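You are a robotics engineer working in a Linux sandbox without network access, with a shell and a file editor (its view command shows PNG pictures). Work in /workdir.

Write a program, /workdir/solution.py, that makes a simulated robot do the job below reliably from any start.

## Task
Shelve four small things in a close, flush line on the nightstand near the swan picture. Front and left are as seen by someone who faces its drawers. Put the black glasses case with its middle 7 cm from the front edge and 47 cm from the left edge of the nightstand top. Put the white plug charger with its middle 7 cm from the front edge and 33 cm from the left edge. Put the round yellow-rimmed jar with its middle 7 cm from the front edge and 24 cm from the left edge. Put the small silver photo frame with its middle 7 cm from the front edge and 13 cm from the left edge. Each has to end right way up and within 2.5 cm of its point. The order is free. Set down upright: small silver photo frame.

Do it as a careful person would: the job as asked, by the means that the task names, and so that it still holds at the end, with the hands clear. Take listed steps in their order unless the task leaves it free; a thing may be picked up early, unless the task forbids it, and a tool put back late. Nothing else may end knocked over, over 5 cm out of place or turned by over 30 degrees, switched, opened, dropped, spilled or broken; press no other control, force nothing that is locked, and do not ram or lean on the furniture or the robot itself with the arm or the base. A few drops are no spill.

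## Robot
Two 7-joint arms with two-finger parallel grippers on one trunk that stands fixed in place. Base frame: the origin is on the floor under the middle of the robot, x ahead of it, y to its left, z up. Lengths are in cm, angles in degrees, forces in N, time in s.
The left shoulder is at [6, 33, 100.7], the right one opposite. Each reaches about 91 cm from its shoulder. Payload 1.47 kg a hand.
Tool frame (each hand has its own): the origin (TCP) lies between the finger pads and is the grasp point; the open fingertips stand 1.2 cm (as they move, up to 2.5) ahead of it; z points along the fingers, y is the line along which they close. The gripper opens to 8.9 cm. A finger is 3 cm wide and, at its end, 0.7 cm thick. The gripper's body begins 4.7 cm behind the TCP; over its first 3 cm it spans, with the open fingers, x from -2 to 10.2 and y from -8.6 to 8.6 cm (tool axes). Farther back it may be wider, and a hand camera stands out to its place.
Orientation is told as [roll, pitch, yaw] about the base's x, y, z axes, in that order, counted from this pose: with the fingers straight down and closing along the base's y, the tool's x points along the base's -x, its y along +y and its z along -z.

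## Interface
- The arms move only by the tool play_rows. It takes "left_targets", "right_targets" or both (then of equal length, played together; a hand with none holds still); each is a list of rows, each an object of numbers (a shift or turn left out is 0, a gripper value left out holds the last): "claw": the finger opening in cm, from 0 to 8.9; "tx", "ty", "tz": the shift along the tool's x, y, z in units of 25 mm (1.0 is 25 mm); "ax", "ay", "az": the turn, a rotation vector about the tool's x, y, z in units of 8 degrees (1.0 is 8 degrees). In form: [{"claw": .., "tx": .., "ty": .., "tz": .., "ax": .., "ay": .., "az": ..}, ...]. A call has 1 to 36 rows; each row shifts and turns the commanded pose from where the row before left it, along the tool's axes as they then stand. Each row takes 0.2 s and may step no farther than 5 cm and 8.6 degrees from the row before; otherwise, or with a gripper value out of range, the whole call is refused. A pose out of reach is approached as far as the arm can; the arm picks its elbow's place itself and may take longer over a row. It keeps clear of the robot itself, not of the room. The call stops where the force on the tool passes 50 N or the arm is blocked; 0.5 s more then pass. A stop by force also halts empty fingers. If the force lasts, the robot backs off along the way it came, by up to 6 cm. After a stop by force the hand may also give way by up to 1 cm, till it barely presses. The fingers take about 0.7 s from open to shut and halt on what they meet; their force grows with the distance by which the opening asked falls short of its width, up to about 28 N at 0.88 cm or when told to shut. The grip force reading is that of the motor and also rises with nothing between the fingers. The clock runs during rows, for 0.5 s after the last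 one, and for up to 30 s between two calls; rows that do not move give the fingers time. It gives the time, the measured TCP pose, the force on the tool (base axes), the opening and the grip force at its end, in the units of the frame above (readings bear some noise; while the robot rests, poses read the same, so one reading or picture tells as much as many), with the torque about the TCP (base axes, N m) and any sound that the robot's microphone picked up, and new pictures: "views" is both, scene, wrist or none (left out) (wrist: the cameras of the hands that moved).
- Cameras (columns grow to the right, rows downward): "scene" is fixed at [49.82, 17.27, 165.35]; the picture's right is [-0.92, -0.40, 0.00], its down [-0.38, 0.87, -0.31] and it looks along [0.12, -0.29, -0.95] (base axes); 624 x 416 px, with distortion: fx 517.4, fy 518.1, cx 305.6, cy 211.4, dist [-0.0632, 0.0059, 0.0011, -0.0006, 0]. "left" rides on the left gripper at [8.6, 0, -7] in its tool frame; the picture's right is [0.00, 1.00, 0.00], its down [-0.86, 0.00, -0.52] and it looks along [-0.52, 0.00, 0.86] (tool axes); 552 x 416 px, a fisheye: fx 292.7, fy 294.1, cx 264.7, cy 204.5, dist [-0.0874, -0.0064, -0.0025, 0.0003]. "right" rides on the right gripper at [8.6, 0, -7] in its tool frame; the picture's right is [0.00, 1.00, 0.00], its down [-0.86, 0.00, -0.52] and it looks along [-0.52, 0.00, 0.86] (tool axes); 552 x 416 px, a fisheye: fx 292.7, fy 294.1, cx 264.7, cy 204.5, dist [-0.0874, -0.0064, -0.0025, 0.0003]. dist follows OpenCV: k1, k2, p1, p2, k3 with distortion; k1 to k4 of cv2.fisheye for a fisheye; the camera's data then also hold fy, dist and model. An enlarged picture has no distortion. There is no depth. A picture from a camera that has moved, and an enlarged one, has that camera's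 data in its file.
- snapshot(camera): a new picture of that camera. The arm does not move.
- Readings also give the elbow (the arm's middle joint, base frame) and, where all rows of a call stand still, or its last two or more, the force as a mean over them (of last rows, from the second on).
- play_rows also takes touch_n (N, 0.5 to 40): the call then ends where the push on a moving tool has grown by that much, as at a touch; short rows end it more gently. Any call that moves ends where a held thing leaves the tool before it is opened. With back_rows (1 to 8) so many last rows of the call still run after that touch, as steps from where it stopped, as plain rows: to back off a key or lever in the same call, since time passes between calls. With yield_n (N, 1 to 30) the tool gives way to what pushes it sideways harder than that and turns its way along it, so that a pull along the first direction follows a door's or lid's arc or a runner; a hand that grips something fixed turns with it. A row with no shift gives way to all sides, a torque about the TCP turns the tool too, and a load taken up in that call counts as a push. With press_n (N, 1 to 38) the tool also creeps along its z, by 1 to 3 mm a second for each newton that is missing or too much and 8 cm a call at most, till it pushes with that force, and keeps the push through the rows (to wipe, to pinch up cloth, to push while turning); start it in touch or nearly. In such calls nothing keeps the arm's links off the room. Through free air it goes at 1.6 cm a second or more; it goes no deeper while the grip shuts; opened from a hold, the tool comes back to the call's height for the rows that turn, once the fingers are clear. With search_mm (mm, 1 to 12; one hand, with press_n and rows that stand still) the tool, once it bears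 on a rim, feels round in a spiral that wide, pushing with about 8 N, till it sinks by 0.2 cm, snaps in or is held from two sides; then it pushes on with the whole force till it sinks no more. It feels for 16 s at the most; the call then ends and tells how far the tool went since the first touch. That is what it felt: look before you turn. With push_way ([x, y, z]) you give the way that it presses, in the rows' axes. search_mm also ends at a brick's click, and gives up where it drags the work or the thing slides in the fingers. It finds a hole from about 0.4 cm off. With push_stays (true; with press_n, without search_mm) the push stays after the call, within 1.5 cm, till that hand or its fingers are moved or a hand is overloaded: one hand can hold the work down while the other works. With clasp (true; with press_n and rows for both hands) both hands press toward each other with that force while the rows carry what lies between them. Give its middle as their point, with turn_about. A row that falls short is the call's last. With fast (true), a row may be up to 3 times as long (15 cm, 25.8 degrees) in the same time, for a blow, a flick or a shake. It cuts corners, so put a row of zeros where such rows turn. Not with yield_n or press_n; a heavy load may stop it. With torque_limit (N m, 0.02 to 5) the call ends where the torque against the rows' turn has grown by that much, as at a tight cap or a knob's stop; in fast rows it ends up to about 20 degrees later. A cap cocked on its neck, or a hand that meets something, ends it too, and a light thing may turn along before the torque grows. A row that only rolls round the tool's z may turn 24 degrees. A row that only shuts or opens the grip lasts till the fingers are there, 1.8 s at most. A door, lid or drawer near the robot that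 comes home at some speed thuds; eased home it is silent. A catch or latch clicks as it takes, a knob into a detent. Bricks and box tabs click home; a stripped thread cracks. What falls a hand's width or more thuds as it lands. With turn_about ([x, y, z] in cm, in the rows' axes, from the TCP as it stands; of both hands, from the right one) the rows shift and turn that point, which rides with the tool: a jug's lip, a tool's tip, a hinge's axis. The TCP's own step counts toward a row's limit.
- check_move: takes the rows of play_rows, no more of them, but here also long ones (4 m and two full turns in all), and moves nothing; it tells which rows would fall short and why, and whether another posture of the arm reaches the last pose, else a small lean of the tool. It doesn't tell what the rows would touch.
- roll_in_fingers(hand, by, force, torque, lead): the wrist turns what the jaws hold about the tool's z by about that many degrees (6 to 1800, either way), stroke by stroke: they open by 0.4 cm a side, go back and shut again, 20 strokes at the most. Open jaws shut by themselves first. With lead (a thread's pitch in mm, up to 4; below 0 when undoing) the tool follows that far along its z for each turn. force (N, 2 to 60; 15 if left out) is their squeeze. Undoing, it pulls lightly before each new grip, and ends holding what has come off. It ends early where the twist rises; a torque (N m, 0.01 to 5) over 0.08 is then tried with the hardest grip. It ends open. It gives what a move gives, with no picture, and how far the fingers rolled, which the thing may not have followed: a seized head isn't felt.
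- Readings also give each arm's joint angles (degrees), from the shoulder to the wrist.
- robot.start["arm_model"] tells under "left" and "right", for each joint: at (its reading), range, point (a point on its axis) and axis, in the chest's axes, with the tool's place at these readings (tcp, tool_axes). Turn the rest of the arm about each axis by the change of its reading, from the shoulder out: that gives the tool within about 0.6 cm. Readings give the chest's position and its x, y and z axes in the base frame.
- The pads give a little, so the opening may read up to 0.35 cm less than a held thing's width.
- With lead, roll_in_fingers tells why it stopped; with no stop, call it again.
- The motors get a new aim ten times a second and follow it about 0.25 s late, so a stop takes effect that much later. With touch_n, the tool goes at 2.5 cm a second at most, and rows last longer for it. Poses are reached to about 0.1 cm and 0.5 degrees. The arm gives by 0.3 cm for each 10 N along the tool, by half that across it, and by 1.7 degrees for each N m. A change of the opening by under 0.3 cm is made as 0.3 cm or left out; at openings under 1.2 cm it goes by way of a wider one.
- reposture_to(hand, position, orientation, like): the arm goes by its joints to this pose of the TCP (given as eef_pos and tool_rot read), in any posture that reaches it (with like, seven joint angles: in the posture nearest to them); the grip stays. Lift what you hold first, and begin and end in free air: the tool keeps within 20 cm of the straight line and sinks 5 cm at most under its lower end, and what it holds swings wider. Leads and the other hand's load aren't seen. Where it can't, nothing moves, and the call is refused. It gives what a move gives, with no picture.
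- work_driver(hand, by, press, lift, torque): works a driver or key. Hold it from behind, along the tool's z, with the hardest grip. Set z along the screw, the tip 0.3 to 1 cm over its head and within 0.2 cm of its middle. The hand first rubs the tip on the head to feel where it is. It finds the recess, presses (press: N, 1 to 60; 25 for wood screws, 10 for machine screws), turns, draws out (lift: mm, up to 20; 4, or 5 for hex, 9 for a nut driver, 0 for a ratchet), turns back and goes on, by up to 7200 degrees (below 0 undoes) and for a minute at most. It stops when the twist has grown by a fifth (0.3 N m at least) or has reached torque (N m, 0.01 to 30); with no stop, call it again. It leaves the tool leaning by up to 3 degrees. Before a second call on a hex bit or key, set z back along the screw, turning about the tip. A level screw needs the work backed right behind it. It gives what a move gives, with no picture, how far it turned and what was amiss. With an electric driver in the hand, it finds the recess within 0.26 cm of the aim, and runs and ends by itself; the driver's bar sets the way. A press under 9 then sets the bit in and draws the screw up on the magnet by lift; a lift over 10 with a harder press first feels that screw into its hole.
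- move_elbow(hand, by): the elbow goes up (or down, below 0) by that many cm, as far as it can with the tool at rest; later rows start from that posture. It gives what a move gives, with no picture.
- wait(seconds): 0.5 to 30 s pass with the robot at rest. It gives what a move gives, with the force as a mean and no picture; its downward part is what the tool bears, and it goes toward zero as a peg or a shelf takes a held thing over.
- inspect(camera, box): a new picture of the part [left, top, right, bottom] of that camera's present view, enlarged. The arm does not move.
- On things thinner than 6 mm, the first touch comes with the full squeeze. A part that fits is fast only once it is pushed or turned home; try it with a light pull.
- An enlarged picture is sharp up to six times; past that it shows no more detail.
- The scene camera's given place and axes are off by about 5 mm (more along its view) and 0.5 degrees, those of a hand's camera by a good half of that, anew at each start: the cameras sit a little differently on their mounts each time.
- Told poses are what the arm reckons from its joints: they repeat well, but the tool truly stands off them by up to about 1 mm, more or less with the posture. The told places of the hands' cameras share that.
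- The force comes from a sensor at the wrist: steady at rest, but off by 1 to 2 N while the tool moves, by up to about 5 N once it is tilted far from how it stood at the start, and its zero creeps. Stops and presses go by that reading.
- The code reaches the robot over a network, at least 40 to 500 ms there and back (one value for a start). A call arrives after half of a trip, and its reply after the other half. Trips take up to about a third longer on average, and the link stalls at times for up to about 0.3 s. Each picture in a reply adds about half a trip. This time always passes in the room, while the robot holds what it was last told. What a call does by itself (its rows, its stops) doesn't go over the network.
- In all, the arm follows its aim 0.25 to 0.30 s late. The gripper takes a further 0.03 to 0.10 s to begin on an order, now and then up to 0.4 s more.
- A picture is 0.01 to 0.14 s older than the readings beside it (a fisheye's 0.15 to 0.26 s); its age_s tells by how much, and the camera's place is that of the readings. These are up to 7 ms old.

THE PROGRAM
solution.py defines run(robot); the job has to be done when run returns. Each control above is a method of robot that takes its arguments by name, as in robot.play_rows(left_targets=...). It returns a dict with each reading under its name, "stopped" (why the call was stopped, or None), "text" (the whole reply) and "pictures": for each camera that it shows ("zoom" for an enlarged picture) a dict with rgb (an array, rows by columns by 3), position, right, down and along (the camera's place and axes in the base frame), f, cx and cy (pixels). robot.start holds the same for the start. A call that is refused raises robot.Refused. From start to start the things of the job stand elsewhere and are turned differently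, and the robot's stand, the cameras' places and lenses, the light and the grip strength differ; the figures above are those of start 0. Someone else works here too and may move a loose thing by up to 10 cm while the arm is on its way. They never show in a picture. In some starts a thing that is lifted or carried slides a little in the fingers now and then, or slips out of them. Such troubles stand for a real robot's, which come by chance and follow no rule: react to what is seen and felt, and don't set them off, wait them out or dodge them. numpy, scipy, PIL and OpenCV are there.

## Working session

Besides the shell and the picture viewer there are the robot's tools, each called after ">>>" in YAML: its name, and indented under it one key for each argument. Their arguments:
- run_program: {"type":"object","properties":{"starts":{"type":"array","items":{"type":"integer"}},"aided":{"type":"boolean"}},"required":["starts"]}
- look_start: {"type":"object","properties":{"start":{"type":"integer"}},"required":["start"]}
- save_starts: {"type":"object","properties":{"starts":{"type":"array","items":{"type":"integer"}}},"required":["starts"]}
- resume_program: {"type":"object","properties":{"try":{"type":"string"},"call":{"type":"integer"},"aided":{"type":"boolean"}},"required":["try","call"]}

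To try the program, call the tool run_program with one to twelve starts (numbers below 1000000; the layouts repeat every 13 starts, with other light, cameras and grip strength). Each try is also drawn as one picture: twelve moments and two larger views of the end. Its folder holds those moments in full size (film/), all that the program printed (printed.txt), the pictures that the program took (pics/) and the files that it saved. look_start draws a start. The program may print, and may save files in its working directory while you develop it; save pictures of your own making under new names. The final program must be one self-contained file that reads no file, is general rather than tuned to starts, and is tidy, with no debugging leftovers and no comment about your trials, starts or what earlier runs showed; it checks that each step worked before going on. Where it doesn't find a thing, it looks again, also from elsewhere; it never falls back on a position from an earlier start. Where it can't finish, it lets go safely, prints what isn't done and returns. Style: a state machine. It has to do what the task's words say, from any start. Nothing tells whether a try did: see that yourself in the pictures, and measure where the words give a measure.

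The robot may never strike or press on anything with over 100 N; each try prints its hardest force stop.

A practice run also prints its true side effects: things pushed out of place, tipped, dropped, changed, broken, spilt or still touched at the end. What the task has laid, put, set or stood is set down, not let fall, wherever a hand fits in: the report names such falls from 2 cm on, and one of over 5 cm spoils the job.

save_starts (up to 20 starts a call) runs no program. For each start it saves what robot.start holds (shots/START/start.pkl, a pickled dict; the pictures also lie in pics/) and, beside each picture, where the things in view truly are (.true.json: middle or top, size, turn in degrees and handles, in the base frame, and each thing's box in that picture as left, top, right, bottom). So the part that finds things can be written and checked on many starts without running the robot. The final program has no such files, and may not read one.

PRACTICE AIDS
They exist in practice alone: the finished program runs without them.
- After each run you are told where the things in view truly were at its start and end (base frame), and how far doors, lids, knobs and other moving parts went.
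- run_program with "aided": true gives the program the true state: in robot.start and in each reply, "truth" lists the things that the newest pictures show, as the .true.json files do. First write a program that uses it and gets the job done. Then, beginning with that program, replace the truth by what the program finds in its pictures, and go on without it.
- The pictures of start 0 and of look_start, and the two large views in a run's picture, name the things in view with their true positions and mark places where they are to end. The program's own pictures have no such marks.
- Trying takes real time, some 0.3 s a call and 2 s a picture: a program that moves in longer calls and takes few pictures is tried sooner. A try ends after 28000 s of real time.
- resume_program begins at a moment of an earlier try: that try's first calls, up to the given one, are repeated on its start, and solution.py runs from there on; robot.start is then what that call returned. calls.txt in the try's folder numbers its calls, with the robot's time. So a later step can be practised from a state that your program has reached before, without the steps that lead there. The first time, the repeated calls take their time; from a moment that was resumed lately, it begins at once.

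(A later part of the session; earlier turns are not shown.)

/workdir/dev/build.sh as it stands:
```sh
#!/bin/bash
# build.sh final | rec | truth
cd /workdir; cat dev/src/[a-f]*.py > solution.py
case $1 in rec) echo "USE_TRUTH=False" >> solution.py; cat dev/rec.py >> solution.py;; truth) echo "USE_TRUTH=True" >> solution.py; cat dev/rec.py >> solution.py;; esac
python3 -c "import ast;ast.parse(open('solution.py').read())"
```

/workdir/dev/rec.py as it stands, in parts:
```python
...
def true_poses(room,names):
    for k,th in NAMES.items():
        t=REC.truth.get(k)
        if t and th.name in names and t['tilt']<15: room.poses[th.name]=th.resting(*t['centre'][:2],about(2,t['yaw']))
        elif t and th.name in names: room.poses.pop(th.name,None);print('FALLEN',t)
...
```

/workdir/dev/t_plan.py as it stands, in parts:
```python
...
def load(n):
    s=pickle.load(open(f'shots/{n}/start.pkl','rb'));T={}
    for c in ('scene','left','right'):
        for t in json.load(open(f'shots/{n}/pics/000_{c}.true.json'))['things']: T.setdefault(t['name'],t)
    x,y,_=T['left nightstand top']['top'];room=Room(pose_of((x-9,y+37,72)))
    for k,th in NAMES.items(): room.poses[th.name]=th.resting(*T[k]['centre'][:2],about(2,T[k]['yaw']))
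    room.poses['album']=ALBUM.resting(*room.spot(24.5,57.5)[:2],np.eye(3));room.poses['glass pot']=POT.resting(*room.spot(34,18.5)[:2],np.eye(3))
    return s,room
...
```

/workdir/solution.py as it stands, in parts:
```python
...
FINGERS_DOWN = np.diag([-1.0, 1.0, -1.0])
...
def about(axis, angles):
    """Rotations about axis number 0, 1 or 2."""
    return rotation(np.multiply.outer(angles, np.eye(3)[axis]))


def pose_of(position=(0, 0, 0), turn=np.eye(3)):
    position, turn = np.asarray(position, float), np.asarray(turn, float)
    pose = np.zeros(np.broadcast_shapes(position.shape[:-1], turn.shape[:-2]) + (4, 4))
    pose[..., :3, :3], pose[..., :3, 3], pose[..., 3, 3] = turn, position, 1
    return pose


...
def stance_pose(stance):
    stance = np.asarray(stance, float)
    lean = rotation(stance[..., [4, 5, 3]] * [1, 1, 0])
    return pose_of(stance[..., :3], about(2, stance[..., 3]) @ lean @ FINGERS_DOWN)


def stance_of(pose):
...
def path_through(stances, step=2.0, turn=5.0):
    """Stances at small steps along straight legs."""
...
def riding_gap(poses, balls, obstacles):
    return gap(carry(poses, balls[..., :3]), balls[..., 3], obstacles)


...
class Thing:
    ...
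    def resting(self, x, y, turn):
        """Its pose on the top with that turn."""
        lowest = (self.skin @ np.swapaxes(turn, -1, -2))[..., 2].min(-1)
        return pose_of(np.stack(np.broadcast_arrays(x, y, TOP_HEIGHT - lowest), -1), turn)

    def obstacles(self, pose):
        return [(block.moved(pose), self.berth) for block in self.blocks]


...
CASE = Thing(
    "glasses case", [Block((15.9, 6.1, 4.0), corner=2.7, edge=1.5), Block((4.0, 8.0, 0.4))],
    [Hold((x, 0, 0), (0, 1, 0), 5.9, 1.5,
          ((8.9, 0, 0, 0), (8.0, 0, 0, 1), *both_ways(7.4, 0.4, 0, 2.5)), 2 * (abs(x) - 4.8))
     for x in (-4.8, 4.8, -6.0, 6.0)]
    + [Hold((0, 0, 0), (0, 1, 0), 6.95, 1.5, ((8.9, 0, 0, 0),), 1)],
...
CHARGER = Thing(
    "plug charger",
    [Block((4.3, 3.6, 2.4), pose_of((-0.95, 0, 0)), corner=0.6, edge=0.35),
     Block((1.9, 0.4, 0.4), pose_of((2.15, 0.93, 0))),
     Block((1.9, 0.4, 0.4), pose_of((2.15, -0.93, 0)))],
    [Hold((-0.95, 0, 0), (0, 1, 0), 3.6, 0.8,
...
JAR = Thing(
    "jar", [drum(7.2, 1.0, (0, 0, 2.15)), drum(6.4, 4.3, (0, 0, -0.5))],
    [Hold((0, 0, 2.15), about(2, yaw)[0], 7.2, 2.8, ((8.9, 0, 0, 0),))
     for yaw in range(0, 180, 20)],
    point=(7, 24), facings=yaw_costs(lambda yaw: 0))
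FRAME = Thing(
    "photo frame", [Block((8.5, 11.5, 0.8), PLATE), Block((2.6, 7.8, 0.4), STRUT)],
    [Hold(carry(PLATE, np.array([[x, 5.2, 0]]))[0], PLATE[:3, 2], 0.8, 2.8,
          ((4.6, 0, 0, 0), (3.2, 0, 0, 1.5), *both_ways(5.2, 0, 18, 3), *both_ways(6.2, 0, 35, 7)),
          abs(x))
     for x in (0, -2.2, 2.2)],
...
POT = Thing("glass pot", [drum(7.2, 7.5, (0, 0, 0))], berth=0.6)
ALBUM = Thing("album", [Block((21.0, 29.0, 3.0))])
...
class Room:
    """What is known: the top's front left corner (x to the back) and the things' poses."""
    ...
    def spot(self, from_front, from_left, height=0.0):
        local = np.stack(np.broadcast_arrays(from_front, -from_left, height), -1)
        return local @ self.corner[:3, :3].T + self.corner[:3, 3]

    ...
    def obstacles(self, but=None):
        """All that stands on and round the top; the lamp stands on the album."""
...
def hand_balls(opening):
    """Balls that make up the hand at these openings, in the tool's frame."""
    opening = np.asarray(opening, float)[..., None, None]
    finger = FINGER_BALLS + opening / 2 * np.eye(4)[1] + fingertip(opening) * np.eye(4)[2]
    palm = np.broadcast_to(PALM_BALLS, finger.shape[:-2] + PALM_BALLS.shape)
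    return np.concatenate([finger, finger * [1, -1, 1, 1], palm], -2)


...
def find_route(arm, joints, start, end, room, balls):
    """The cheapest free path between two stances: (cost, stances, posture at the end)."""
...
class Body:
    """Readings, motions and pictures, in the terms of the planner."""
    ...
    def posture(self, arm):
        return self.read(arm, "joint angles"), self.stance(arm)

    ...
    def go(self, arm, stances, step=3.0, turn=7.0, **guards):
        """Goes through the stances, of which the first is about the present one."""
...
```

View /workdir/runs/008_start9/film.png

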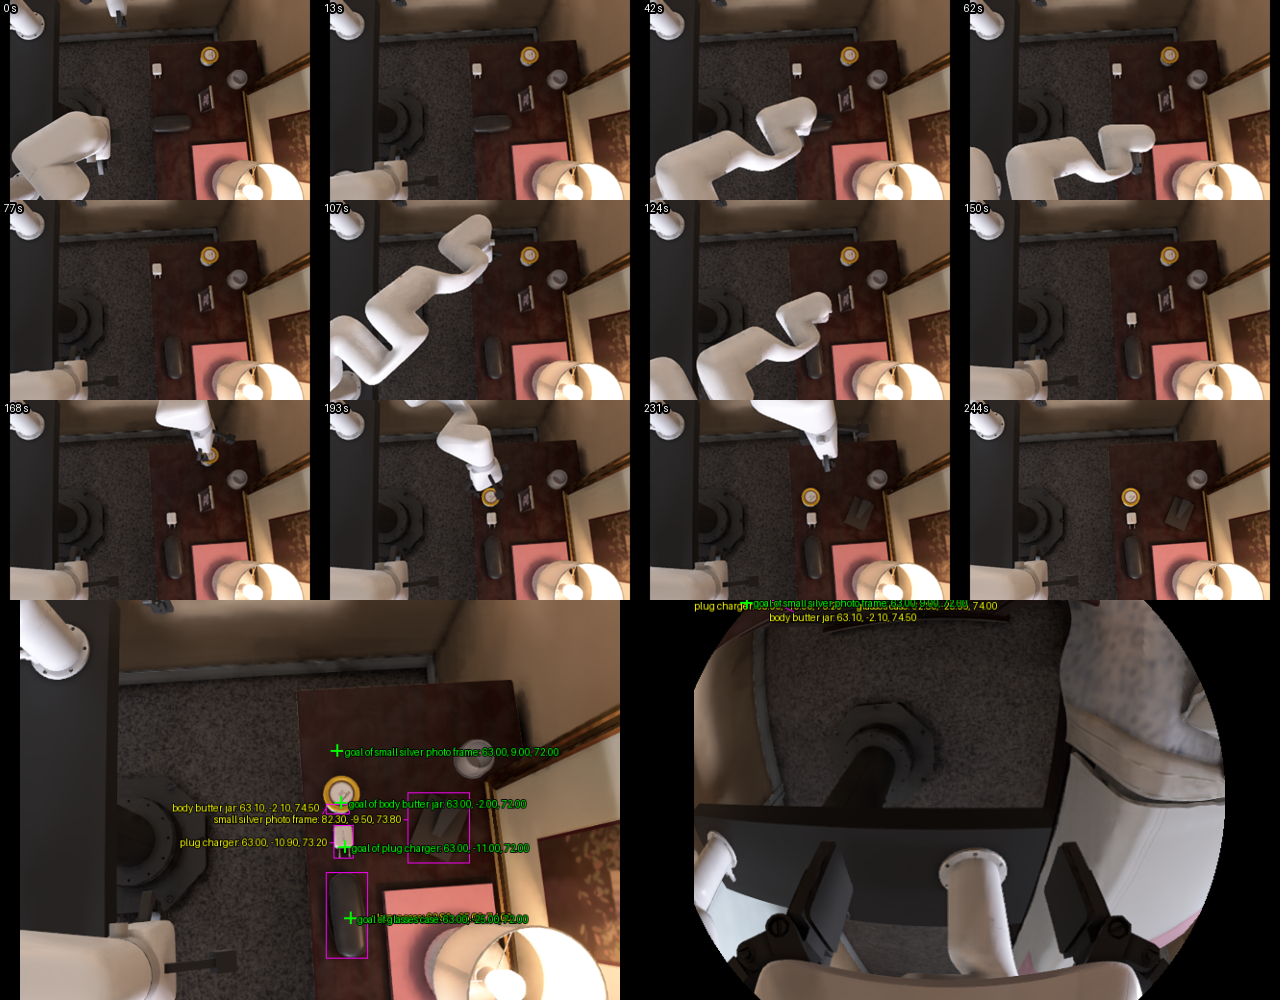

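```bash
cd /workdir; cat dev/mm.py dev/mont.py | head -60; grep -n -A14 '#70 ' runs/008_start9/log.txt | cut -c1-170; cat > dev/pv.py <<'E'
import pickle,sys,cv2,numpy as np
# pv.py run n n n ...  -> dev/v.png
P=pickle.load(open(f'/workdir/runs/{sys.argv[1]}/pics.pkl','rb'));ns=[int(a) for a in sys.argv[2:]]
ims=[]
for n in ns:
    p=[q for q in P if q['n']==n][0];im=cv2.imdecode(p['pic']['rgb'],1)[...,::-1].copy()
    im=cv2.resize(im,(int(im.shape[1]*500/im.shape[0]),500));im=(255*(im/255)**0.7).astype(np.uint8)
    cv2.putText(im,f"{n} {p['state']}",(5,18),0,0.6,(0,255,0),2);c=np.zeros((500,500,3),np.uint8);c[:,:min(500,im.shape[1])]=im[:,:500];ims.append(c)
while len(ims)%3: ims.append(0*ims[0])
cv2.imwrite('/workdir/dev/v.png',np.vstack([np.hstack(ims[i:i+3]) for i in range(0,len(ims),3)]))
E
python3 - <<'E'
import pickle
P=pickle.load(open('/workdir/runs/008_start9/pics.pkl','rb'))
for p in P: print(p['n'],p['state'],p['hand'],[(t['name'][-5:],t['centre'],t['tilt']) for t in p['truth'] or [] if 'frame' in t['name']])
E
python3 dev/pv.py 008_start9 14 16 19 22 76 80
```

```text
import sys,cv2,numpy as np
# mm.py out cols scale files...
out,cols,sc=sys.argv[1],int(sys.argv[2]),float(sys.argv[3])
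ims=[]
for f in sys.argv[4:]:
    rot=f.endswith('@');f=f.rstrip('@')
    i=cv2.imread(f)
    if rot:i=i[::-1,::-1].copy()
    i=cv2.resize(i,None,fx=sc,fy=sc,interpolation=cv2.INTER_AREA if sc<1 else cv2.INTER_CUBIC)
    cv2.putText(i,f.split('/')[-1][:-4],(3,14),0,0.45,(0,255,0),1);ims.append(i)
h=max(i.shape[0] for i in ims);w=max(i.shape[1] for i in ims)
rows=(len(ims)+cols-1)//cols
M=np.zeros((rows*h,cols*w,3),np.uint8)
for k,i in enumerate(ims): M[k//cols*h:k//cols*h+i.shape[0],k%cols*w:k%cols*w+i.shape[1]]=i
cv2.imwrite(out,M)
import pickle,cv2,numpy as np,sys
def mont(ims,cols,name):
    h=max(i.shape[0] for i in ims);w=max(i.shape[1] for i in ims)
    rows=(len(ims)+cols-1)//cols
    M=np.zeros((rows*h,cols*w,3),np.uint8)
    for k,i in enumerate(ims):
        M[k//cols*h:k//cols*h+i.shape[0],k%cols*w:k%cols*w+i.shape[1]]=i
    cv2.imwrite(name,M[:,:,::-1])
if __name__=='__main__':
    for name,rg in (('a',range(0,6)),('b',range(6,12)),('c',range(12,18))):
        ims=[]
        for n in rg:
            s=pickle.load(open(f'shots/{n}/start.pkl','rb'))
            im=s['pictures']['scene']['rgb'].copy()
            cv2.putText(im,str(n),(5,25),0,0.8,(0,255,0),2)
            ims.append(im)
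        mont(ims,3,f'dev/m_{name}.png')
75:      #70 back_out play l 193.5 [62.02, 0.14, 83.42] [0.0, 20.1, 115.0] F[0.2, 0.3, -0.2] w8.87 g0.0 
76-      #71 withdraw play l 197.9 [36.09, 27.98, 103.85] [-0.5, -0.3, 180.0] F[0.0, -0.1, -0.4] w8.87 g0.0 
77-      #72 withdraw repo l 199.4 [35.98, 27.97, 103.73] [0.1, 0.1, 179.9] F[0.3, 0.4, -0.5] w8.87 g0.0 
78-      #73 survey play l 203.4 [66.41, 5.06, 106.98] [0.0, 13.7, -179.8] F[-0.3, -0.1, -0.1] w8.87 g0.0 
79-      #74 survey pic left 
80-      #75 survey play l 208.1 [36.0, 28.07, 103.64] [-0.3, 0.3, 179.9] F[0.2, 0.2, -0.1] w8.87 g0.1 
81-      #76 survey play r 211.9 [66.29, -9.99, 107.09] [0.2, 13.9, -180.0] F[-0.4, 0.2, 0.1] w8.87 g0.1 
82-      #77 survey pic right 
83-      #78 survey play r 216.4 [36.04, -27.98, 103.58] [-0.2, 0.3, -179.8] F[0.1, 0.4, -0.1] w8.87 g0.0 
84-FALLEN {'name': 'glasses case', 'centre': [62.8, -25.0, 74.0], 'size': [15.9, 6.4, 4.0], 'yaw': -87.0, 'tilt': 15, 'foot_top_z': [71.2, 76.7]}
85- 216.4 s  right hand takes the photo frame to its point
86-      #79 approach play r 221.4 [76.28, -8.37, 89.26] [-13.7, 29.1, -130.9] F[-0.1, -0.1, 0.2] w8.87 g0.1 
87-      #80 aim pic right [('o frame', [82.3, -9.5, 73.8], -28.0, 102)]
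88-FALLEN {'name': 'small silver photo frame', 'centre': [82.3, -9.5, 73.8], 'size': [8.5, 6.0, 11.4], 'yaw': -28.0, 'tilt': 102, 'foot_top_z': [69.7, 77.9]}
89- 221.4 s  the photo frame is not where it was
5 survey left [('frame', [77.6, -4.3, 77.7], 0)]
8 survey right [('frame', [77.6, -4.3, 77.7], 0)]
11 aim right [('frame', [77.6, -4.3, 77.7], 0)]
14 grasp right [('frame', [77.6, -4.3, 77.7], 0)]
16 transport right [('frame', [77.6, -4.3, 77.7], 0)]
19 transport right [('frame', [77.6, -4.3, 77.7], 0)]
22 set_down right [('frame', [77.6, -4.3, 77.7], 0)]
29 survey left [('frame', [77.6, -4.3, 77.7], 0)]
32 survey right [('frame', [77.6, -4.3, 77.7], 0)]
35 aim right [('frame', [77.6, -4.3, 77.7], 0)]
39 grasp right [('frame', [77.6, -4.3, 77.7], 0)]
41 transport right [('frame', [77.6, -4.3, 77.7], 0)]
43 transport right [('frame', [77.6, -4.3, 77.7], 0)]
46 set_down right [('frame', [77.6, -4.3, 77.7], 0)]
52 survey left [('frame', [77.6, -4.3, 77.7], 0)]
55 survey right [('frame', [77.6, -4.3, 77.7], 0)]
58 aim left [('frame', [77.6, -4.3, 77.7], 0)]
61 grasp left [('frame', [77.6, -4.3, 77.7], 0)]
63 transport left [('frame', [77.6, -4.3, 77.7], 0)]
65 transport left [('frame', [77.6, -4.3, 77.7], 0)]
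68 set_down left [('frame', [77.6, -4.3, 77.7], 0)]
74 survey left [('frame', [77.6, -4.3, 77.7], 0)]
77 survey right [('frame', [77.6, -4.3, 77.7], 0)]
80 aim right [('frame', [82.3, -9.5, 73.8], 102)]
83 survey left [('frame', [82.3, -9.5, 73.8], 102)]
86 survey right [('frame', [82.3, -9.5, 73.8], 102)]Traceback (most recent call last):
  File "/workdir/dev/pv.py", line 6, in <module>
    p=[q for q in P if q['n']==n][0];im=cv2.imdecode(p['pic']['rgb'],1)[...,::-1].copy()
      ~~~~~~~~~~~~~~~~~~~~~~~~~~~^^^
IndexError: list index out of range
```

```bash
cd /workdir; python3 dev/pv.py 008_start9 14 16 19 22 77 80; cat runs/008_start9/calls.txt | sed -n '74,84p'
```

```text
74 203.9 s inspect
75 208.1 s play_rows
76 211.9 s play_rows
77 212.3 s inspect
78 216.4 s play_rows
79 221.4 s play_rows
80 221.8 s inspect
81 226.7 s play_rows
82 230.7 s play_rows
83 231.2 s inspect
84 235.4 s play_rows
```

View /workdir/dev/v.png

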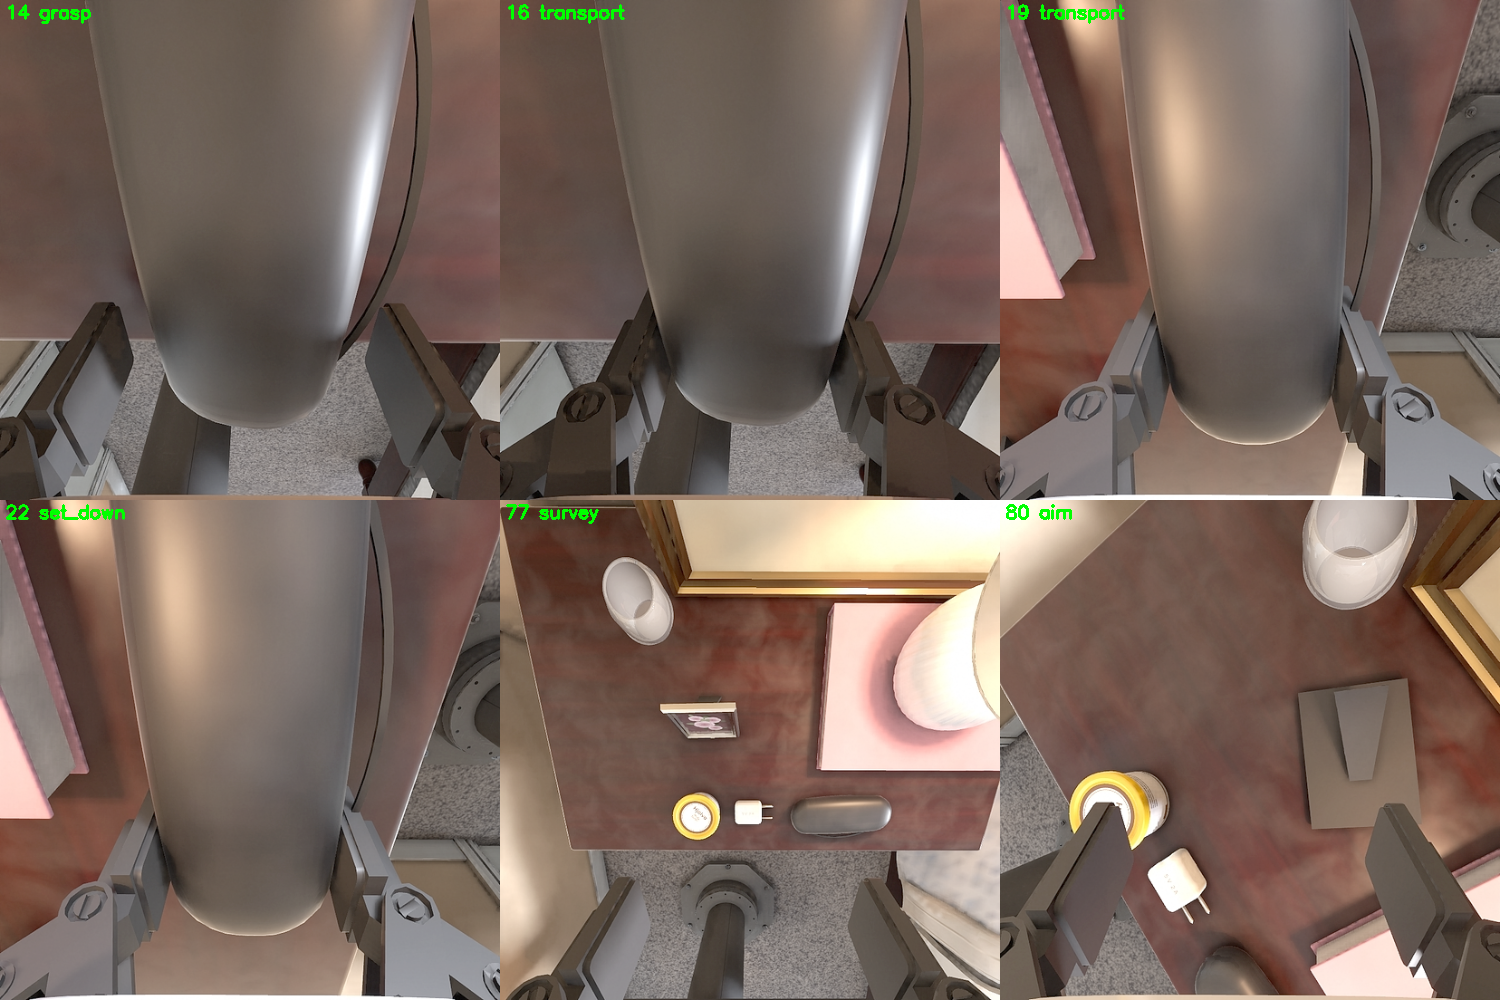

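```bash
cd /workdir; cat dev/src/[a-f]*.py > solution.py; cat >> solution.py <<'E'

def run(robot):
    import pickle
    st0=dict(robot.start)
    print(list(st0.keys()))
    body=Body(robot) if 'arm_model' in st0 else None
    arm=body.arms[1]
    room=Room(pose_of((56,22,72)))
    room.poses['album']=ALBUM.resting(*room.spot(24.5,57.5)[:2],np.eye(3))
    for th,(x,y,a) in {CASE:(62.8,-25,-87),CHARGER:(63,-10.9,-90),JAR:(63.1,-2.1,0),FRAME:(77.6,-4.3,-89),POT:(90,3.5,0)}.items():
        room.poses[th.name]=th.resting(x,y,about(2,a))
    end=stance_of(pose_of([76.28,-8.37,89.26],Rotation.from_euler('xyz',[-13.7,29.1,-130.9],degrees=True).as_matrix()@FINGERS_DOWN))
    joints,start=body.posture(arm)
    _,route,_=find_route(arm,joints,start,end,room,hand_balls(8.87))
    print(np.round(route,1))
    path=path_through([start,*route],3.0,7.0)
    for k in range(1,len(path)):
        body.go(arm,[path[k-1],path[k]])
        r=robot.snapshot(camera='scene') ; r2=robot.snapshot(camera='right')
        t=[(t['centre'],t['yaw'],t['tilt']) for t in r['truth']+r2['truth'] if 'frame' in t['name']]
        print(k,body.reading['right_eef_pos'],body.reading['right_force'],t[:1],round(float(riding_gap(stance_pose(path[k]),hand_balls(8.87),FRAME.obstacles(room.poses[FRAME.name]))),1))
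E
```

```text
(no output)
```

>>> resume_program:
  try: "008_start9"
  call: 78
  aided: true

```text
start 9: the program ran to its end; ended at 264 s after 48 calls; force stops 0; side effects: silver frame tipped; picture: runs/009_start9/film.png
truly, at the start (base frame, cm): glasses case middle [62.8, -12.2, 74.0], turned 0.0 degrees; left nightstand top top [65.0, -15.0, 72.0], turned -90.0 degrees; plug charger middle [58.6, 9.6, 73.2], turned -90.0 degrees; body butter jar middle [80.0, 14.0, 74.5], turned -90.0 degrees; small silver photo frame middle [77.6, -4.3, 77.7], turned -89.0 degrees; lid middle [80.0, 14.0, 76.8], turned -90.0 degrees
truly, at the end (base frame, cm): glasses case middle [62.8, -25.0, 74.0], turned -87.0 degrees; left nightstand top top [65.0, -15.0, 72.0], turned -90.0 degrees; plug charger middle [63.0, -10.9, 73.2], turned -90.0 degrees; body butter jar middle [63.1, -2.1, 74.5], turned -135.0 degrees; small silver photo frame middle [82.2, -9.6, 73.8], turned -29.0 degrees; lid middle [63.1, -2.1, 76.8], turned -135.0 degrees; small glass pot middle [90.0, 3.5, 75.7], turned -90.0 degrees; left felt-lined drawer middle [73.3, -15.0, 64.1], slid to 0.0 (shut 0.0, open 27.0); left bedside lamp middle [82.5, -35.5, 92.4], turned -90.0 degrees; pink album middle [80.5, -35.5, 73.5], turned -90.0 degrees; left pull-out tray middle [77.8, -15.0, 58.3], slid to 0.0 (shut 0.0, open 26.0); left tall rose print middle [98.8, -23.5, 120.6], turned -90.0 degrees
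truly, parts that move: left felt-lined drawer slides from 0 (shut) to 270 (open) mm: 0 at the start, 0 to 0 on the way, 0 at the end; left pull-out tray slides from 0 (shut) to 260 (open) mm: 0 at the start, 0 to 0 on the way, 0 at the end; upper left bedside drawer slides from 0 (shut) to 300 (open) mm: 0 at the start, 0 to 0 on the way, 0 at the end
['stopped', 'text', 'time', 'left_eef_pos', 'left_tool_rot', 'left_force', 'left_mean force', 'left_torque', 'left_grip_width', 'left_grip_force', 'left_joint angles', 'left_elbow', 'right_eef_pos', 'right_tool_rot', 'right_force', 'right_mean force', 'right_torque', 'right_grip_width', 'right_grip_force', 'right_joint angles', 'right_elbow', "right joints allow a turn about the tool's z of", 'chest position', 'chest axes', 'truth', 'pictures', 'arm_model']
[[ 76.3  -8.4  89.3 232.7 -12.5  29.4]]
1 [38.5, -26.83, 102.67] [-0.3, 0.2, 0.0] [([77.6, -4.3, 77.7], -89.0, 0)] 41.5
2 [41.14, -25.49, 101.85] [-0.2, 0.3, 0.0] [([77.6, -4.3, 77.7], -89.0, 0)] 39.0
3 [43.55, -24.3, 100.89] [-0.1, 0.3, -0.1] [([77.6, -4.3, 77.7], -89.0, 0)] 36.5
4 [46.08, -23.11, 99.99] [-0.1, 0.0, -0.1] [([77.6, -4.3, 77.7], -89.0, 0)] 34.1
5 [48.6, -21.81, 99.11] [0.0, 0.0, -0.3] [([77.6, -4.3, 77.7], -89.0, 0)] 31.8
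6 [51.15, -20.64, 98.2] [-0.1, 0.0, 0.1] [([77.6, -4.3, 77.7], -89.0, 0)] 29.5
7 [53.65, -19.44, 97.36] [-0.2, 0.0, 0.0] [([77.6, -4.3, 77.7], -89.0, 0)] 27.4
8 [56.13, -18.25, 96.41] [-0.2, 0.0, 0.1] [([77.6, -4.3, 77.7], -89.0, 0)] 24.3
9 [58.71, -16.87, 95.54] [-0.1, -0.1, 0.0] [([77.6, -4.3, 77.7], -89.0, 0)] 21.1
10 [61.19, -15.76, 94.66] [-0.1, -0.1, 0.0] [([77.6, -4.3, 77.7], -89.0, 0)] 18.1
11 [63.73, -14.44, 93.7] [-0.2, -0.2, 0.0] [([77.6, -4.3, 77.7], -89.0, 0)] 15.1
12 [66.2, -13.31, 92.89] [-0.1, -0.3, 0.1] [([77.6, -4.3, 77.7], -89.0, 0)] 12.2
13 [68.71, -12.07, 91.92] [-0.1, -0.2, 0.2] [([77.6, -4.3, 77.7], -89.0, 0)] 9.5
14 [71.31, -10.87, 91.07] [-0.2, -0.2, 0.0] [([77.6, -4.3, 77.7], -89.0, 0)] 7.1
15 [73.76, -9.56, 90.12] [-0.4, -0.1, 0.2] [([82.2, -9.6, 73.8], -29.0, 102)] 5.4
16 [76.31, -8.32, 89.31] [-0.1, -0.2, 0.2] [([82.2, -9.6, 73.8], -29.0, 102)] 4.2
```

```bash
cd /workdir; sed -i "s/t\['tilt'\]<15/t['tilt']<25/" dev/rec.py; dev/build.sh truth; cat dev/summ.py
```

```text
import sys,re,glob
for d in sys.argv[1:]:
  for f in sorted(glob.glob(f'runs/{d}*/log.txt'),key=lambda f:int(re.search(r'start(\d+)',f)[1])):
    L=open(f).read().splitlines();print('==',f.split('/')[1],L[-1])
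    out=[]
    for l in L:
        if re.match(r' *[\d.]+ s  ',l):
            t=l.strip();t=re.sub(r'(\w)\w+ hand takes the (\w+ )?(\w+) to its point',r'\1:\3',t);t=re.sub(r'done: the (\w+ )?(\w+) is ([\d.]+) cm.*',r'ok \2 \3',t)
            out.append(re.sub(r'^(\d+)\.\d s  ',r'\1 ',t)[:150])
        elif 'FALLEN' in l or 'sound' in l or 'heard' in l: out.append('!!'+l.strip()[-150:])
    print('   '+' | '.join(out))
```

>>> run_program:
  starts: [20,21,23,24,26,30,31,35,43,44]
  aided: true

```text
start 20: the program ran to its end; ended at 276 s after 104 calls; force stops 0; side effects: none; picture: runs/010_start20/film.png
truly, at the start (base frame, cm): glasses case middle [76.2, -20.1, 74.0], turned 0.0 degrees; left nightstand top top [60.0, -20.0, 72.0], turned -90.0 degrees; plug charger middle [58.0, 11.0, 73.2], turned -90.0 degrees; body butter jar middle [75.0, 9.0, 74.5], turned -90.0 degrees; small silver photo frame middle [71.6, -5.4, 77.7], turned -178.0 degrees; lid middle [75.0, 9.0, 76.8], turned -90.0 degrees; left bedside lamp middle [77.5, -40.5, 92.4], turned -90.0 degrees; small glass pot middle [85.0, -1.5, 75.7], turned -90.0 degrees; pink album middle [75.5, -40.5, 73.5], turned -90.0 degrees; left felt-lined drawer middle [68.3, -20.0, 64.1], slid to 0.0 (shut 0.0, open 27.0)
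truly, at the end (base frame, cm): glasses case middle [58.1, -29.9, 74.0], turned 86.0 degrees; left nightstand top top [60.0, -20.0, 72.0], turned -90.0 degrees; plug charger middle [58.0, -15.8, 73.2], turned -90.0 degrees; body butter jar middle [58.0, -7.0, 74.5], turned -105.0 degrees; small silver photo frame middle [58.1, 4.0, 77.7], turned -90.0 degrees; lid middle [58.0, -7.0, 76.8], turned -105.0 degrees
truly, parts that move: left felt-lined drawer slides from 0 (shut) to 270 (open) mm: 0 at the start, 0 to 0 on the way, 0 at the end; left pull-out tray slides from 0 (shut) to 260 (open) mm: 0 at the start, 0 to 0 on the way, 0 at the end; upper left bedside drawer slides from 0 (shut) to 300 (open) mm: 0 at the start, 0 to 0 on the way, 0 at the end

start 21: the program ran to its end; ended at 232 s after 98 calls; force stops 0; side effects: none; picture: runs/010_start21/film.png
truly, at the start (base frame, cm): glasses case middle [64.1, -15.6, 74.0], turned 0.0 degrees; left nightstand top top [60.0, -15.0, 72.0], turned -90.0 degrees; plug charger middle [58.0, -3.0, 73.2], turned -90.0 degrees; body butter jar middle [75.0, 14.0, 74.5], turned -90.0 degrees; small silver photo frame middle [74.6, -7.0, 77.7], turned -13.0 degrees; left bedside lamp middle [77.5, -35.5, 92.4], turned -90.0 degrees; pink album middle [75.5, -35.5, 73.5], turned -90.0 degrees; left felt-lined drawer middle [68.3, -15.0, 64.1], slid to 0.0 (shut 0.0, open 27.0); lid middle [75.0, 14.0, 76.8], turned -90.0 degrees; left pull-out tray middle [72.8, -15.0, 58.3], slid to 0.0 (shut 0.0, open 26.0)
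truly, at the end (base frame, cm): glasses case middle [58.2, -25.0, 74.0], turned -90.0 degrees; left nightstand top top [60.0, -15.0, 72.0], turned -90.0 degrees; plug charger middle [58.3, -10.3, 73.2], turned -73.0 degrees; body butter jar middle [58.0, -2.2, 74.5], turned -91.0 degrees; small silver photo frame middle [57.9, 8.2, 77.7], turned -90.0 degrees; lid middle [58.0, -2.2, 76.8], turned -91.0 degrees
truly, parts that move: left felt-lined drawer slides from 0 (shut) to 270 (open) mm: 0 at the start, 0 to 0 on the way, 0 at the end; left pull-out tray slides from 0 (shut) to 260 (open) mm: 0 at the start, 0 to 0 on the way, 0 at the end; upper left bedside drawer slides from 0 (shut) to 300 (open) mm: 0 at the start, 0 to 0 on the way, 0 at the end

start 23: the program ran to its end; ended at 393 s after 150 calls; force stops 0; side effects: none; picture: runs/010_start23/film.png
truly, at the start (base frame, cm): glasses case middle [59.9, -8.2, 74.0], turned 0.0 degrees; left nightstand top top [60.0, -20.0, 72.0], turned -90.0 degrees; plug charger middle [52.1, 5.5, 73.2], turned -90.0 degrees; body butter jar middle [75.0, 9.0, 74.5], turned -90.0 degrees; small silver photo frame middle [79.3, -19.0, 77.7], turned -27.0 degrees; lid middle [75.0, 9.0, 76.8], turned -90.0 degrees; small glass pot middle [85.0, -1.5, 75.7], turned -90.0 degrees
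truly, at the end (base frame, cm): glasses case middle [58.2, -30.0, 74.0], turned -90.0 degrees; left nightstand top top [60.0, -20.0, 72.0], turned -90.0 degrees; plug charger middle [58.0, -15.9, 73.2], turned -90.0 degrees; body butter jar middle [58.0, -7.0, 74.5], turned -120.0 degrees; small silver photo frame middle [58.0, 4.0, 77.7], turned -45.0 degrees; lid middle [58.0, -7.0, 76.8], turned -120.0 degrees
truly, parts that move: left felt-lined drawer slides from 0 (shut) to 270 (open) mm: 0 at the start, 0 to 0 on the way, 0 at the end; left pull-out tray slides from 0 (shut) to 260 (open) mm: 0 at the start, 0 to 0 on the way, 0 at the end; upper left bedside drawer slides from 0 (shut) to 300 (open) mm: 0 at the start, 0 to 0 on the way, 0 at the end

start 24: the program ran to its end; ended at 301 s after 123 calls; force stops 0; side effects: none; picture: runs/010_start24/film.png
truly, at the start (base frame, cm): glasses case middle [77.6, -15.5, 74.0], turned 0.0 degrees; left nightstand top top [60.0, -15.0, 72.0], turned -90.0 degrees; plug charger middle [55.2, 5.5, 73.2], turned -90.0 degrees; body butter jar middle [75.0, 14.0, 74.5], turned -90.0 degrees; small silver photo frame middle [72.4, 0.5, 77.7], turned 142.0 degrees; left bedside lamp middle [77.5, -35.5, 92.4], turned -90.0 degrees; pink album middle [75.5, -35.5, 73.5], turned -90.0 degrees; left felt-lined drawer middle [68.3, -15.0, 64.1], slid to 0.0 (shut 0.0, open 27.0); lid middle [75.0, 14.0, 76.8], turned -90.0 degrees
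truly, at the end (base frame, cm): glasses case middle [58.3, -24.9, 74.0], turned 86.0 degrees; left nightstand top top [60.0, -15.0, 72.0], turned -90.0 degrees; plug charger middle [58.0, -11.0, 73.2], turned -90.0 degrees; body butter jar middle [58.0, -2.1, 74.5], turned -90.0 degrees; small silver photo frame middle [58.0, 9.1, 77.7], turned -90.0 degrees; lid middle [58.0, -2.1, 76.8], turned -90.0 degrees
truly, parts that move: left felt-lined drawer slides from 0 (shut) to 270 (open) mm: 0 at the start, 0 to 0 on the way, 0 at the end; left pull-out tray slides from 0 (shut) to 260 (open) mm: 0 at the start, 0 to 0 on the way, 0 at the end; upper left bedside drawer slides from 0 (shut) to 300 (open) mm: 0 at the start, 0 to 0 on the way, 0 at the end

start 26: the program ran to its end; ended at 240 s after 103 calls; force stops 0; side effects: none; picture: runs/010_start26/film.png
truly, at the start (base frame, cm): glasses case middle [64.1, -13.7, 74.0], turned 0.0 degrees; left nightstand top top [65.0, -15.0, 72.0], turned -90.0 degrees; plug charger middle [58.3, -0.6, 73.2], turned -90.0 degrees; body butter jar middle [80.0, 14.0, 74.5], turned -90.0 degrees; small silver photo frame middle [75.0, 0.3, 77.7], turned 137.0 degrees; left bedside lamp middle [82.5, -35.5, 92.4], turned -90.0 degrees; lid middle [80.0, 14.0, 76.8], turned -90.0 degrees; pink album middle [80.5, -35.5, 73.5], turned -90.0 degrees; left felt-lined drawer middle [73.3, -15.0, 64.1], slid to 0.0 (shut 0.0, open 27.0)
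truly, at the end (base frame, cm): glasses case middle [63.1, -25.0, 74.0], turned -90.0 degrees; left nightstand top top [65.0, -15.0, 72.0], turned -90.0 degrees; plug charger middle [63.0, -10.9, 73.2], turned -90.0 degrees; body butter jar middle [63.1, -2.0, 74.5], turned -45.0 degrees; small silver photo frame middle [63.0, 9.3, 77.7], turned -105.0 degrees
truly, parts that move: left felt-lined drawer slides from 0 (shut) to 270 (open) mm: 0 at the start, 0 to 0 on the way, 0 at the end; left pull-out tray slides from 0 (shut) to 260 (open) mm: 0 at the start, 0 to 0 on the way, 0 at the end; upper left bedside drawer slides from 0 (shut) to 300 (open) mm: 0 at the start, 0 to 0 on the way, 0 at the end

start 30: the program ran to its end; ended at 266 s after 102 calls; force stops 0; side effects: none; picture: runs/010_start30/film.png
truly, at the start (base frame, cm): glasses case middle [56.9, -7.8, 74.0], turned 0.0 degrees; left nightstand top top [60.0, -20.0, 72.0], turned -90.0 degrees; plug charger middle [63.0, 14.6, 73.2], turned -90.0 degrees; body butter jar middle [75.0, 9.0, 74.5], turned -90.0 degrees; small silver photo frame middle [72.1, -10.5, 77.7], turned -166.0 degrees; left bedside lamp middle [77.5, -40.5, 92.4], turned -90.0 degrees; lid middle [75.0, 9.0, 76.8], turned -90.0 degrees; pink album middle [75.5, -40.5, 73.5], turned -90.0 degrees; left felt-lined drawer middle [68.3, -20.0, 64.1], slid to 0.0 (shut 0.0, open 27.0)
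truly, at the end (base frame, cm): glasses case middle [57.9, -30.0, 74.0], turned -91.0 degrees; left nightstand top top [60.0, -20.0, 72.0], turned -90.0 degrees; plug charger middle [58.1, -16.1, 73.2], turned -90.0 degrees; body butter jar middle [58.1, -7.0, 74.5], turned -105.0 degrees; small silver photo frame middle [58.0, 3.9, 77.7], turned -90.0 degrees; lid middle [58.1, -7.0, 76.8], turned -105.0 degrees
truly, parts that move: left felt-lined drawer slides from 0 (shut) to 270 (open) mm: 0 at the start, 0 to 0 on the way, 0 at the end; left pull-out tray slides from 0 (shut) to 260 (open) mm: 0 at the start, 0 to 0 on the way, 0 at the end; upper left bedside drawer slides from 0 (shut) to 300 (open) mm: 0 at the start, 0 to 0 on the way, 0 at the end

start 31: the program ran to its end; ended at 234 s after 99 calls; force stops 0; side effects: none; picture: runs/010_start31/film.png
truly, at the start (base frame, cm): glasses case middle [65.8, -14.9, 74.0], turned 0.0 degrees; left nightstand top top [60.0, -15.0, 72.0], turned -90.0 degrees; plug charger middle [57.1, 9.4, 73.2], turned -90.0 degrees; body butter jar middle [75.0, 14.0, 74.5], turned -90.0 degrees; small silver photo frame middle [74.0, -5.7, 77.7], turned -76.0 degrees; left bedside lamp middle [77.5, -35.5, 92.4], turned -90.0 degrees; pink album middle [75.5, -35.5, 73.5], turned -90.0 degrees; left felt-lined drawer middle [68.3, -15.0, 64.1], slid to 0.0 (shut 0.0, open 27.0); lid middle [75.0, 14.0, 76.8], turned -90.0 degrees
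truly, at the end (base frame, cm): glasses case middle [57.8, -24.9, 74.0], turned 91.0 degrees; left nightstand top top [60.0, -15.0, 72.0], turned -90.0 degrees; plug charger middle [58.0, -11.0, 73.2], turned -90.0 degrees; body butter jar middle [58.0, -2.0, 74.5], turned -90.0 degrees; small silver photo frame middle [57.9, 8.9, 77.7], turned -90.0 degrees; lid middle [58.0, -2.0, 76.8], turned -90.0 degrees
truly, parts that move: left felt-lined drawer slides from 0 (shut) to 270 (open) mm: 0 at the start, 0 to 0 on the way, 0 at the end; left pull-out tray slides from 0 (shut) to 260 (open) mm: 0 at the start, 0 to 0 on the way, 0 at the end; upper left bedside drawer slides from 0 (shut) to 300 (open) mm: 0 at the start, 0 to 0 on the way, 0 at the end

start 35: the program ran to its end; ended at 312 s after 117 calls; force stops 0; side effects: none; picture: runs/010_start35/film.png
truly, at the start (base frame, cm): glasses case middle [62.8, -12.2, 74.0], turned 0.0 degrees; left nightstand top top [65.0, -15.0, 72.0], turned -90.0 degrees; plug charger middle [58.6, 9.6, 73.2], turned -90.0 degrees; body butter jar middle [80.0, 14.0, 74.5], turned -90.0 degrees; small silver photo frame middle [77.6, -4.3, 77.7], turned -89.0 degrees; lid middle [80.0, 14.0, 76.8], turned -90.0 degrees
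truly, at the end (base frame, cm): glasses case middle [63.0, -24.9, 74.0], turned -90.0 degrees; left nightstand top top [65.0, -15.0, 72.0], turned -90.0 degrees; plug charger middle [63.1, -11.1, 73.2], turned -90.0 degrees; body butter jar middle [63.1, -2.0, 74.5], turned -136.0 degrees; small silver photo frame middle [63.0, 9.0, 77.7], turned -90.0 degrees
truly, parts that move: left felt-lined drawer slides from 0 (shut) to 270 (open) mm: 0 at the start, 0 to 0 on the way, 0 at the end; left pull-out tray slides from 0 (shut) to 260 (open) mm: 0 at the start, 0 to 0 on the way, 0 at the end; upper left bedside drawer slides from 0 (shut) to 300 (open) mm: 0 at the start, 0 to 0 on the way, 0 at the end

start 43: the program ran to its end; ended at 293 s after 101 calls; force stops 0; side effects: none; picture: runs/010_start43/film.png
truly, at the start (base frame, cm): glasses case middle [56.9, -7.8, 74.0], turned 0.0 degrees; left nightstand top top [60.0, -20.0, 72.0], turned -90.0 degrees; plug charger middle [63.0, 14.6, 73.2], turned -90.0 degrees; body butter jar middle [75.0, 9.0, 74.5], turned -90.0 degrees; small silver photo frame middle [72.1, -10.5, 77.7], turned -166.0 degrees; lid middle [75.0, 9.0, 76.8], turned -90.0 degrees; left bedside lamp middle [77.5, -40.5, 92.4], turned -90.0 degrees; left felt-lined drawer middle [68.3, -20.0, 64.1], slid to 0.0 (shut 0.0, open 27.0)
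truly, at the end (base frame, cm): glasses case middle [58.1, -29.9, 74.0], turned -90.0 degrees; left nightstand top top [60.0, -20.0, 72.0], turned -90.0 degrees; plug charger middle [58.0, -16.1, 73.2], turned -90.0 degrees; body butter jar middle [58.1, -6.9, 74.5], turned -105.0 degrees; small silver photo frame middle [58.1, 3.9, 77.7], turned -90.0 degrees; lid middle [58.1, -6.9, 76.8], turned -105.0 degrees
truly, parts that move: left felt-lined drawer slides from 0 (shut) to 270 (open) mm: 0 at the start, 0 to 0 on the way, 0 at the end; left pull-out tray slides from 0 (shut) to 260 (open) mm: 0 at the start, 0 to 0 on the way, 0 at the end; upper left bedside drawer slides from 0 (shut) to 300 (open) mm: 0 at the start, 0 to 0 on the way, 0 at the end

start 44: the program ran to its end; ended at 273 s after 108 calls; force stops 0; side effects: none; picture: runs/010_start44/film.png
truly, at the start (base frame, cm): glasses case middle [65.8, -14.9, 74.0], turned 0.0 degrees; left nightstand top top [60.0, -15.0, 72.0], turned -90.0 degrees; plug charger middle [57.1, 9.4, 73.2], turned -90.0 degrees; body butter jar middle [75.0, 14.0, 74.5], turned -90.0 degrees; small silver photo frame middle [74.0, -5.7, 77.7], turned -76.0 degrees; lid middle [75.0, 14.0, 76.8], turned -90.0 degrees; left bedside lamp middle [77.5, -35.5, 92.4], turned -90.0 degrees
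truly, at the end (base frame, cm): glasses case middle [58.0, -24.9, 74.0], turned -91.0 degrees; left nightstand top top [60.0, -15.0, 72.0], turned -90.0 degrees; plug charger middle [57.9, -11.1, 73.2], turned -90.0 degrees; body butter jar middle [58.0, -2.1, 74.5], turned -90.0 degrees; small silver photo frame middle [58.0, 9.0, 77.7], turned -90.0 degrees; lid middle [58.0, -2.1, 76.8], turned -90.0 degrees
truly, parts that move: left felt-lined drawer slides from 0 (shut) to 270 (open) mm: 0 at the start, 0 to 0 on the way, 0 at the end; left pull-out tray slides from 0 (shut) to 260 (open) mm: 0 at the start, 0 to 0 on the way, 0 at the end; upper left bedside drawer slides from 0 (shut) to 300 (open) mm: 0 at the start, 0 to 0 on the way, 0 at the end
```

```bash
cd /workdir; python3 dev/summ.py 010; cat > dev/ev.py <<'E'
import pickle,sys,glob,re,numpy as np
# trace of true poses: prints each change of a thing's true pose by state
for f in sorted(glob.glob(f'/workdir/runs/{sys.argv[1]}*/pics.pkl'),key=lambda f:int(re.search(r'start(\d+)',f)[1])):
    P=pickle.load(open(f,'rb'));print('==',f.split('/')[3]);last={};out=[]
    for p in P:
        for t in p['truth'] or []:
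            k=t['name'].split()[-1]
            if k not in('case','charger','jar','frame','pot','album','lamp'):continue
            c=np.array(t['centre']+[t['yaw']/10,t['tilt']/5])
            if k in last and np.abs(c-last[k]).max()>0.45:
                mine=p['thing'] and p['thing'].split()[-1]==k
                if not mine or p['state'] in('aim','grasp','survey') or t['tilt']>3: out.append(f"#{p['n']} {p['state'][:5]} {k}{'' if mine else '(other)'} d={np.round(c[:3]-last[k][:3],1).tolist()} dyaw={round((c[3]-last[k][3])*10)} tilt={t['tilt']}")
            last[k]=c
    print('   '+'\n   '.join(out))
E
python3 dev/ev.py 010; python3 dev/ev.py 008
```

```text
== 010_start20 cpu 37
   30 r:charger | 108 l:jar | 164 r:frame | 219 r:case | 275 ok case 0.1 | 275 ok charger 0.2 | 275 ok jar 0.0 | 275 ok frame 0.1
== 010_start21 cpu 12
   28 r:case | 85 l:charger | 104 the carry ended early: stopped in row 12 (left hand): the held thing left the tool; the commanded pose is now the measured one | 129 l:jar | 177 l:frame | 231 ok case 0.2 | 231 ok charger 0.8 | 231 ok jar 0.2 | 231 ok frame 0.8
== 010_start23 cpu 74
   29 r:case | 100 r:charger | 125 the carry ended early: stopped in row 8 (right hand): the held thing left the tool; the commanded pose is now the measured one | 148 r:charger | 186 the carry ended early: stopped in row 7 (right hand): the held thing left the tool; the commanded pose is now the measured one | 209 r:charger | 269 l:jar | 316 r:frame | 323 the photo frame is not where it was | 342 r:frame | 393 ok case 0.2 | 393 ok charger 0.1 | 393 ok jar 0.0 | 393 ok frame 0.0
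== 010_start24 cpu 35
   28 l:charger | 57 the carry ended early: stopped in row 14 (left hand): the held thing left the tool; the commanded pose is now the measured one | 81 l:charger | 137 l:jar | 190 r:frame | 246 r:case | 301 ok case 0.3 | 301 ok charger 0.0 | 301 ok jar 0.1 | 301 ok frame 0.1
== 010_start26 cpu 13
   32 r:case | 84 r:charger | 132 l:frame | 188 l:jar | 240 ok case 0.1 | 240 ok charger 0.1 | 240 ok jar 0.1 | 240 ok frame 0.3
== 010_start30 cpu 41
   28 r:case | 98 l:charger | 161 l:jar | 212 r:frame | 265 ok case 0.1 | 265 ok charger 0.1 | 265 ok jar 0.1 | 265 ok frame 0.1
== 010_start31 cpu 15
   31 r:case | 86 l:charger | 137 l:jar | 184 l:frame | 233 ok case 0.2 | 233 ok charger 0.0 | 233 ok jar 0.0 | 233 ok frame 0.1
== 010_start35 cpu 25
   30 r:case | 49 the fingers closed to 0.0 cm, not on the glasses case | 74 r:case | 143 r:charger | 200 l:jar | 255 r:frame | 311 ok case 0.1 | 311 ok charger 0.1 | 311 ok jar 0.1 | 311 ok frame 0.0
== 010_start43 cpu 39
   30 r:case | 107 l:charger | 177 l:jar | 232 r:frame | 292 ok case 0.1 | 292 ok charger 0.1 | 292 ok jar 0.1 | 292 ok frame 0.1
== 010_start44 cpu 20
   29 r:case | 39 the glasses case is not where it was | 58 r:case | 114 l:charger | 168 l:jar | 219 l:frame | 272 ok case 0.1 | 272 ok charger 0.1 | 272 ok jar 0.1 | 272 ok frame 0.0
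== 010_start20
   
== 010_start21
   #29 surve case d=[0.1, 0.1, 0.0] dyaw=0 tilt=0
   #84 trans frame d=[-16.8, 16.0, 1.7] dyaw=-77 tilt=5
   #87 set_d frame d=[0.1, -0.1, -1.4] dyaw=0 tilt=4
   #94 surve frame d=[0.1, -0.5, -0.3] dyaw=-1 tilt=0
== 010_start23
   #120 aim frame d=[-2.4, 5.4, 0.0] dyaw=-9 tilt=0
== 010_start24
   
== 010_start26
   #19 trans case d=[-1.1, -11.2, 1.3] dyaw=-88 tilt=15
== 010_start30
   
== 010_start31
   
== 010_start35
   #14 grasp case d=[8.1, -0.4, 0.0] dyaw=3 tilt=1
== 010_start43
   
== 010_start44
   #11 aim case d=[-5.0, 2.4, 0.0] dyaw=0 tilt=0
== 008_start1
   
== 008_start2
   
== 008_start3
   
== 008_start6
   #73 surve case d=[-0.2, -0.1, -0.1] dyaw=-1 tilt=0
== 008_start9
   #19 trans case d=[0.2, -12.7, 1.4] dyaw=-87 tilt=16
   #22 set_d case d=[0.1, -0.1, -0.7] dyaw=-1 tilt=10
   #29 surve case d=[-0.4, 0.0, -0.7] dyaw=1 tilt=15
   #80 aim frame d=[4.7, -5.2, -3.9] dyaw=61 tilt=102
== 008_start12
   
```

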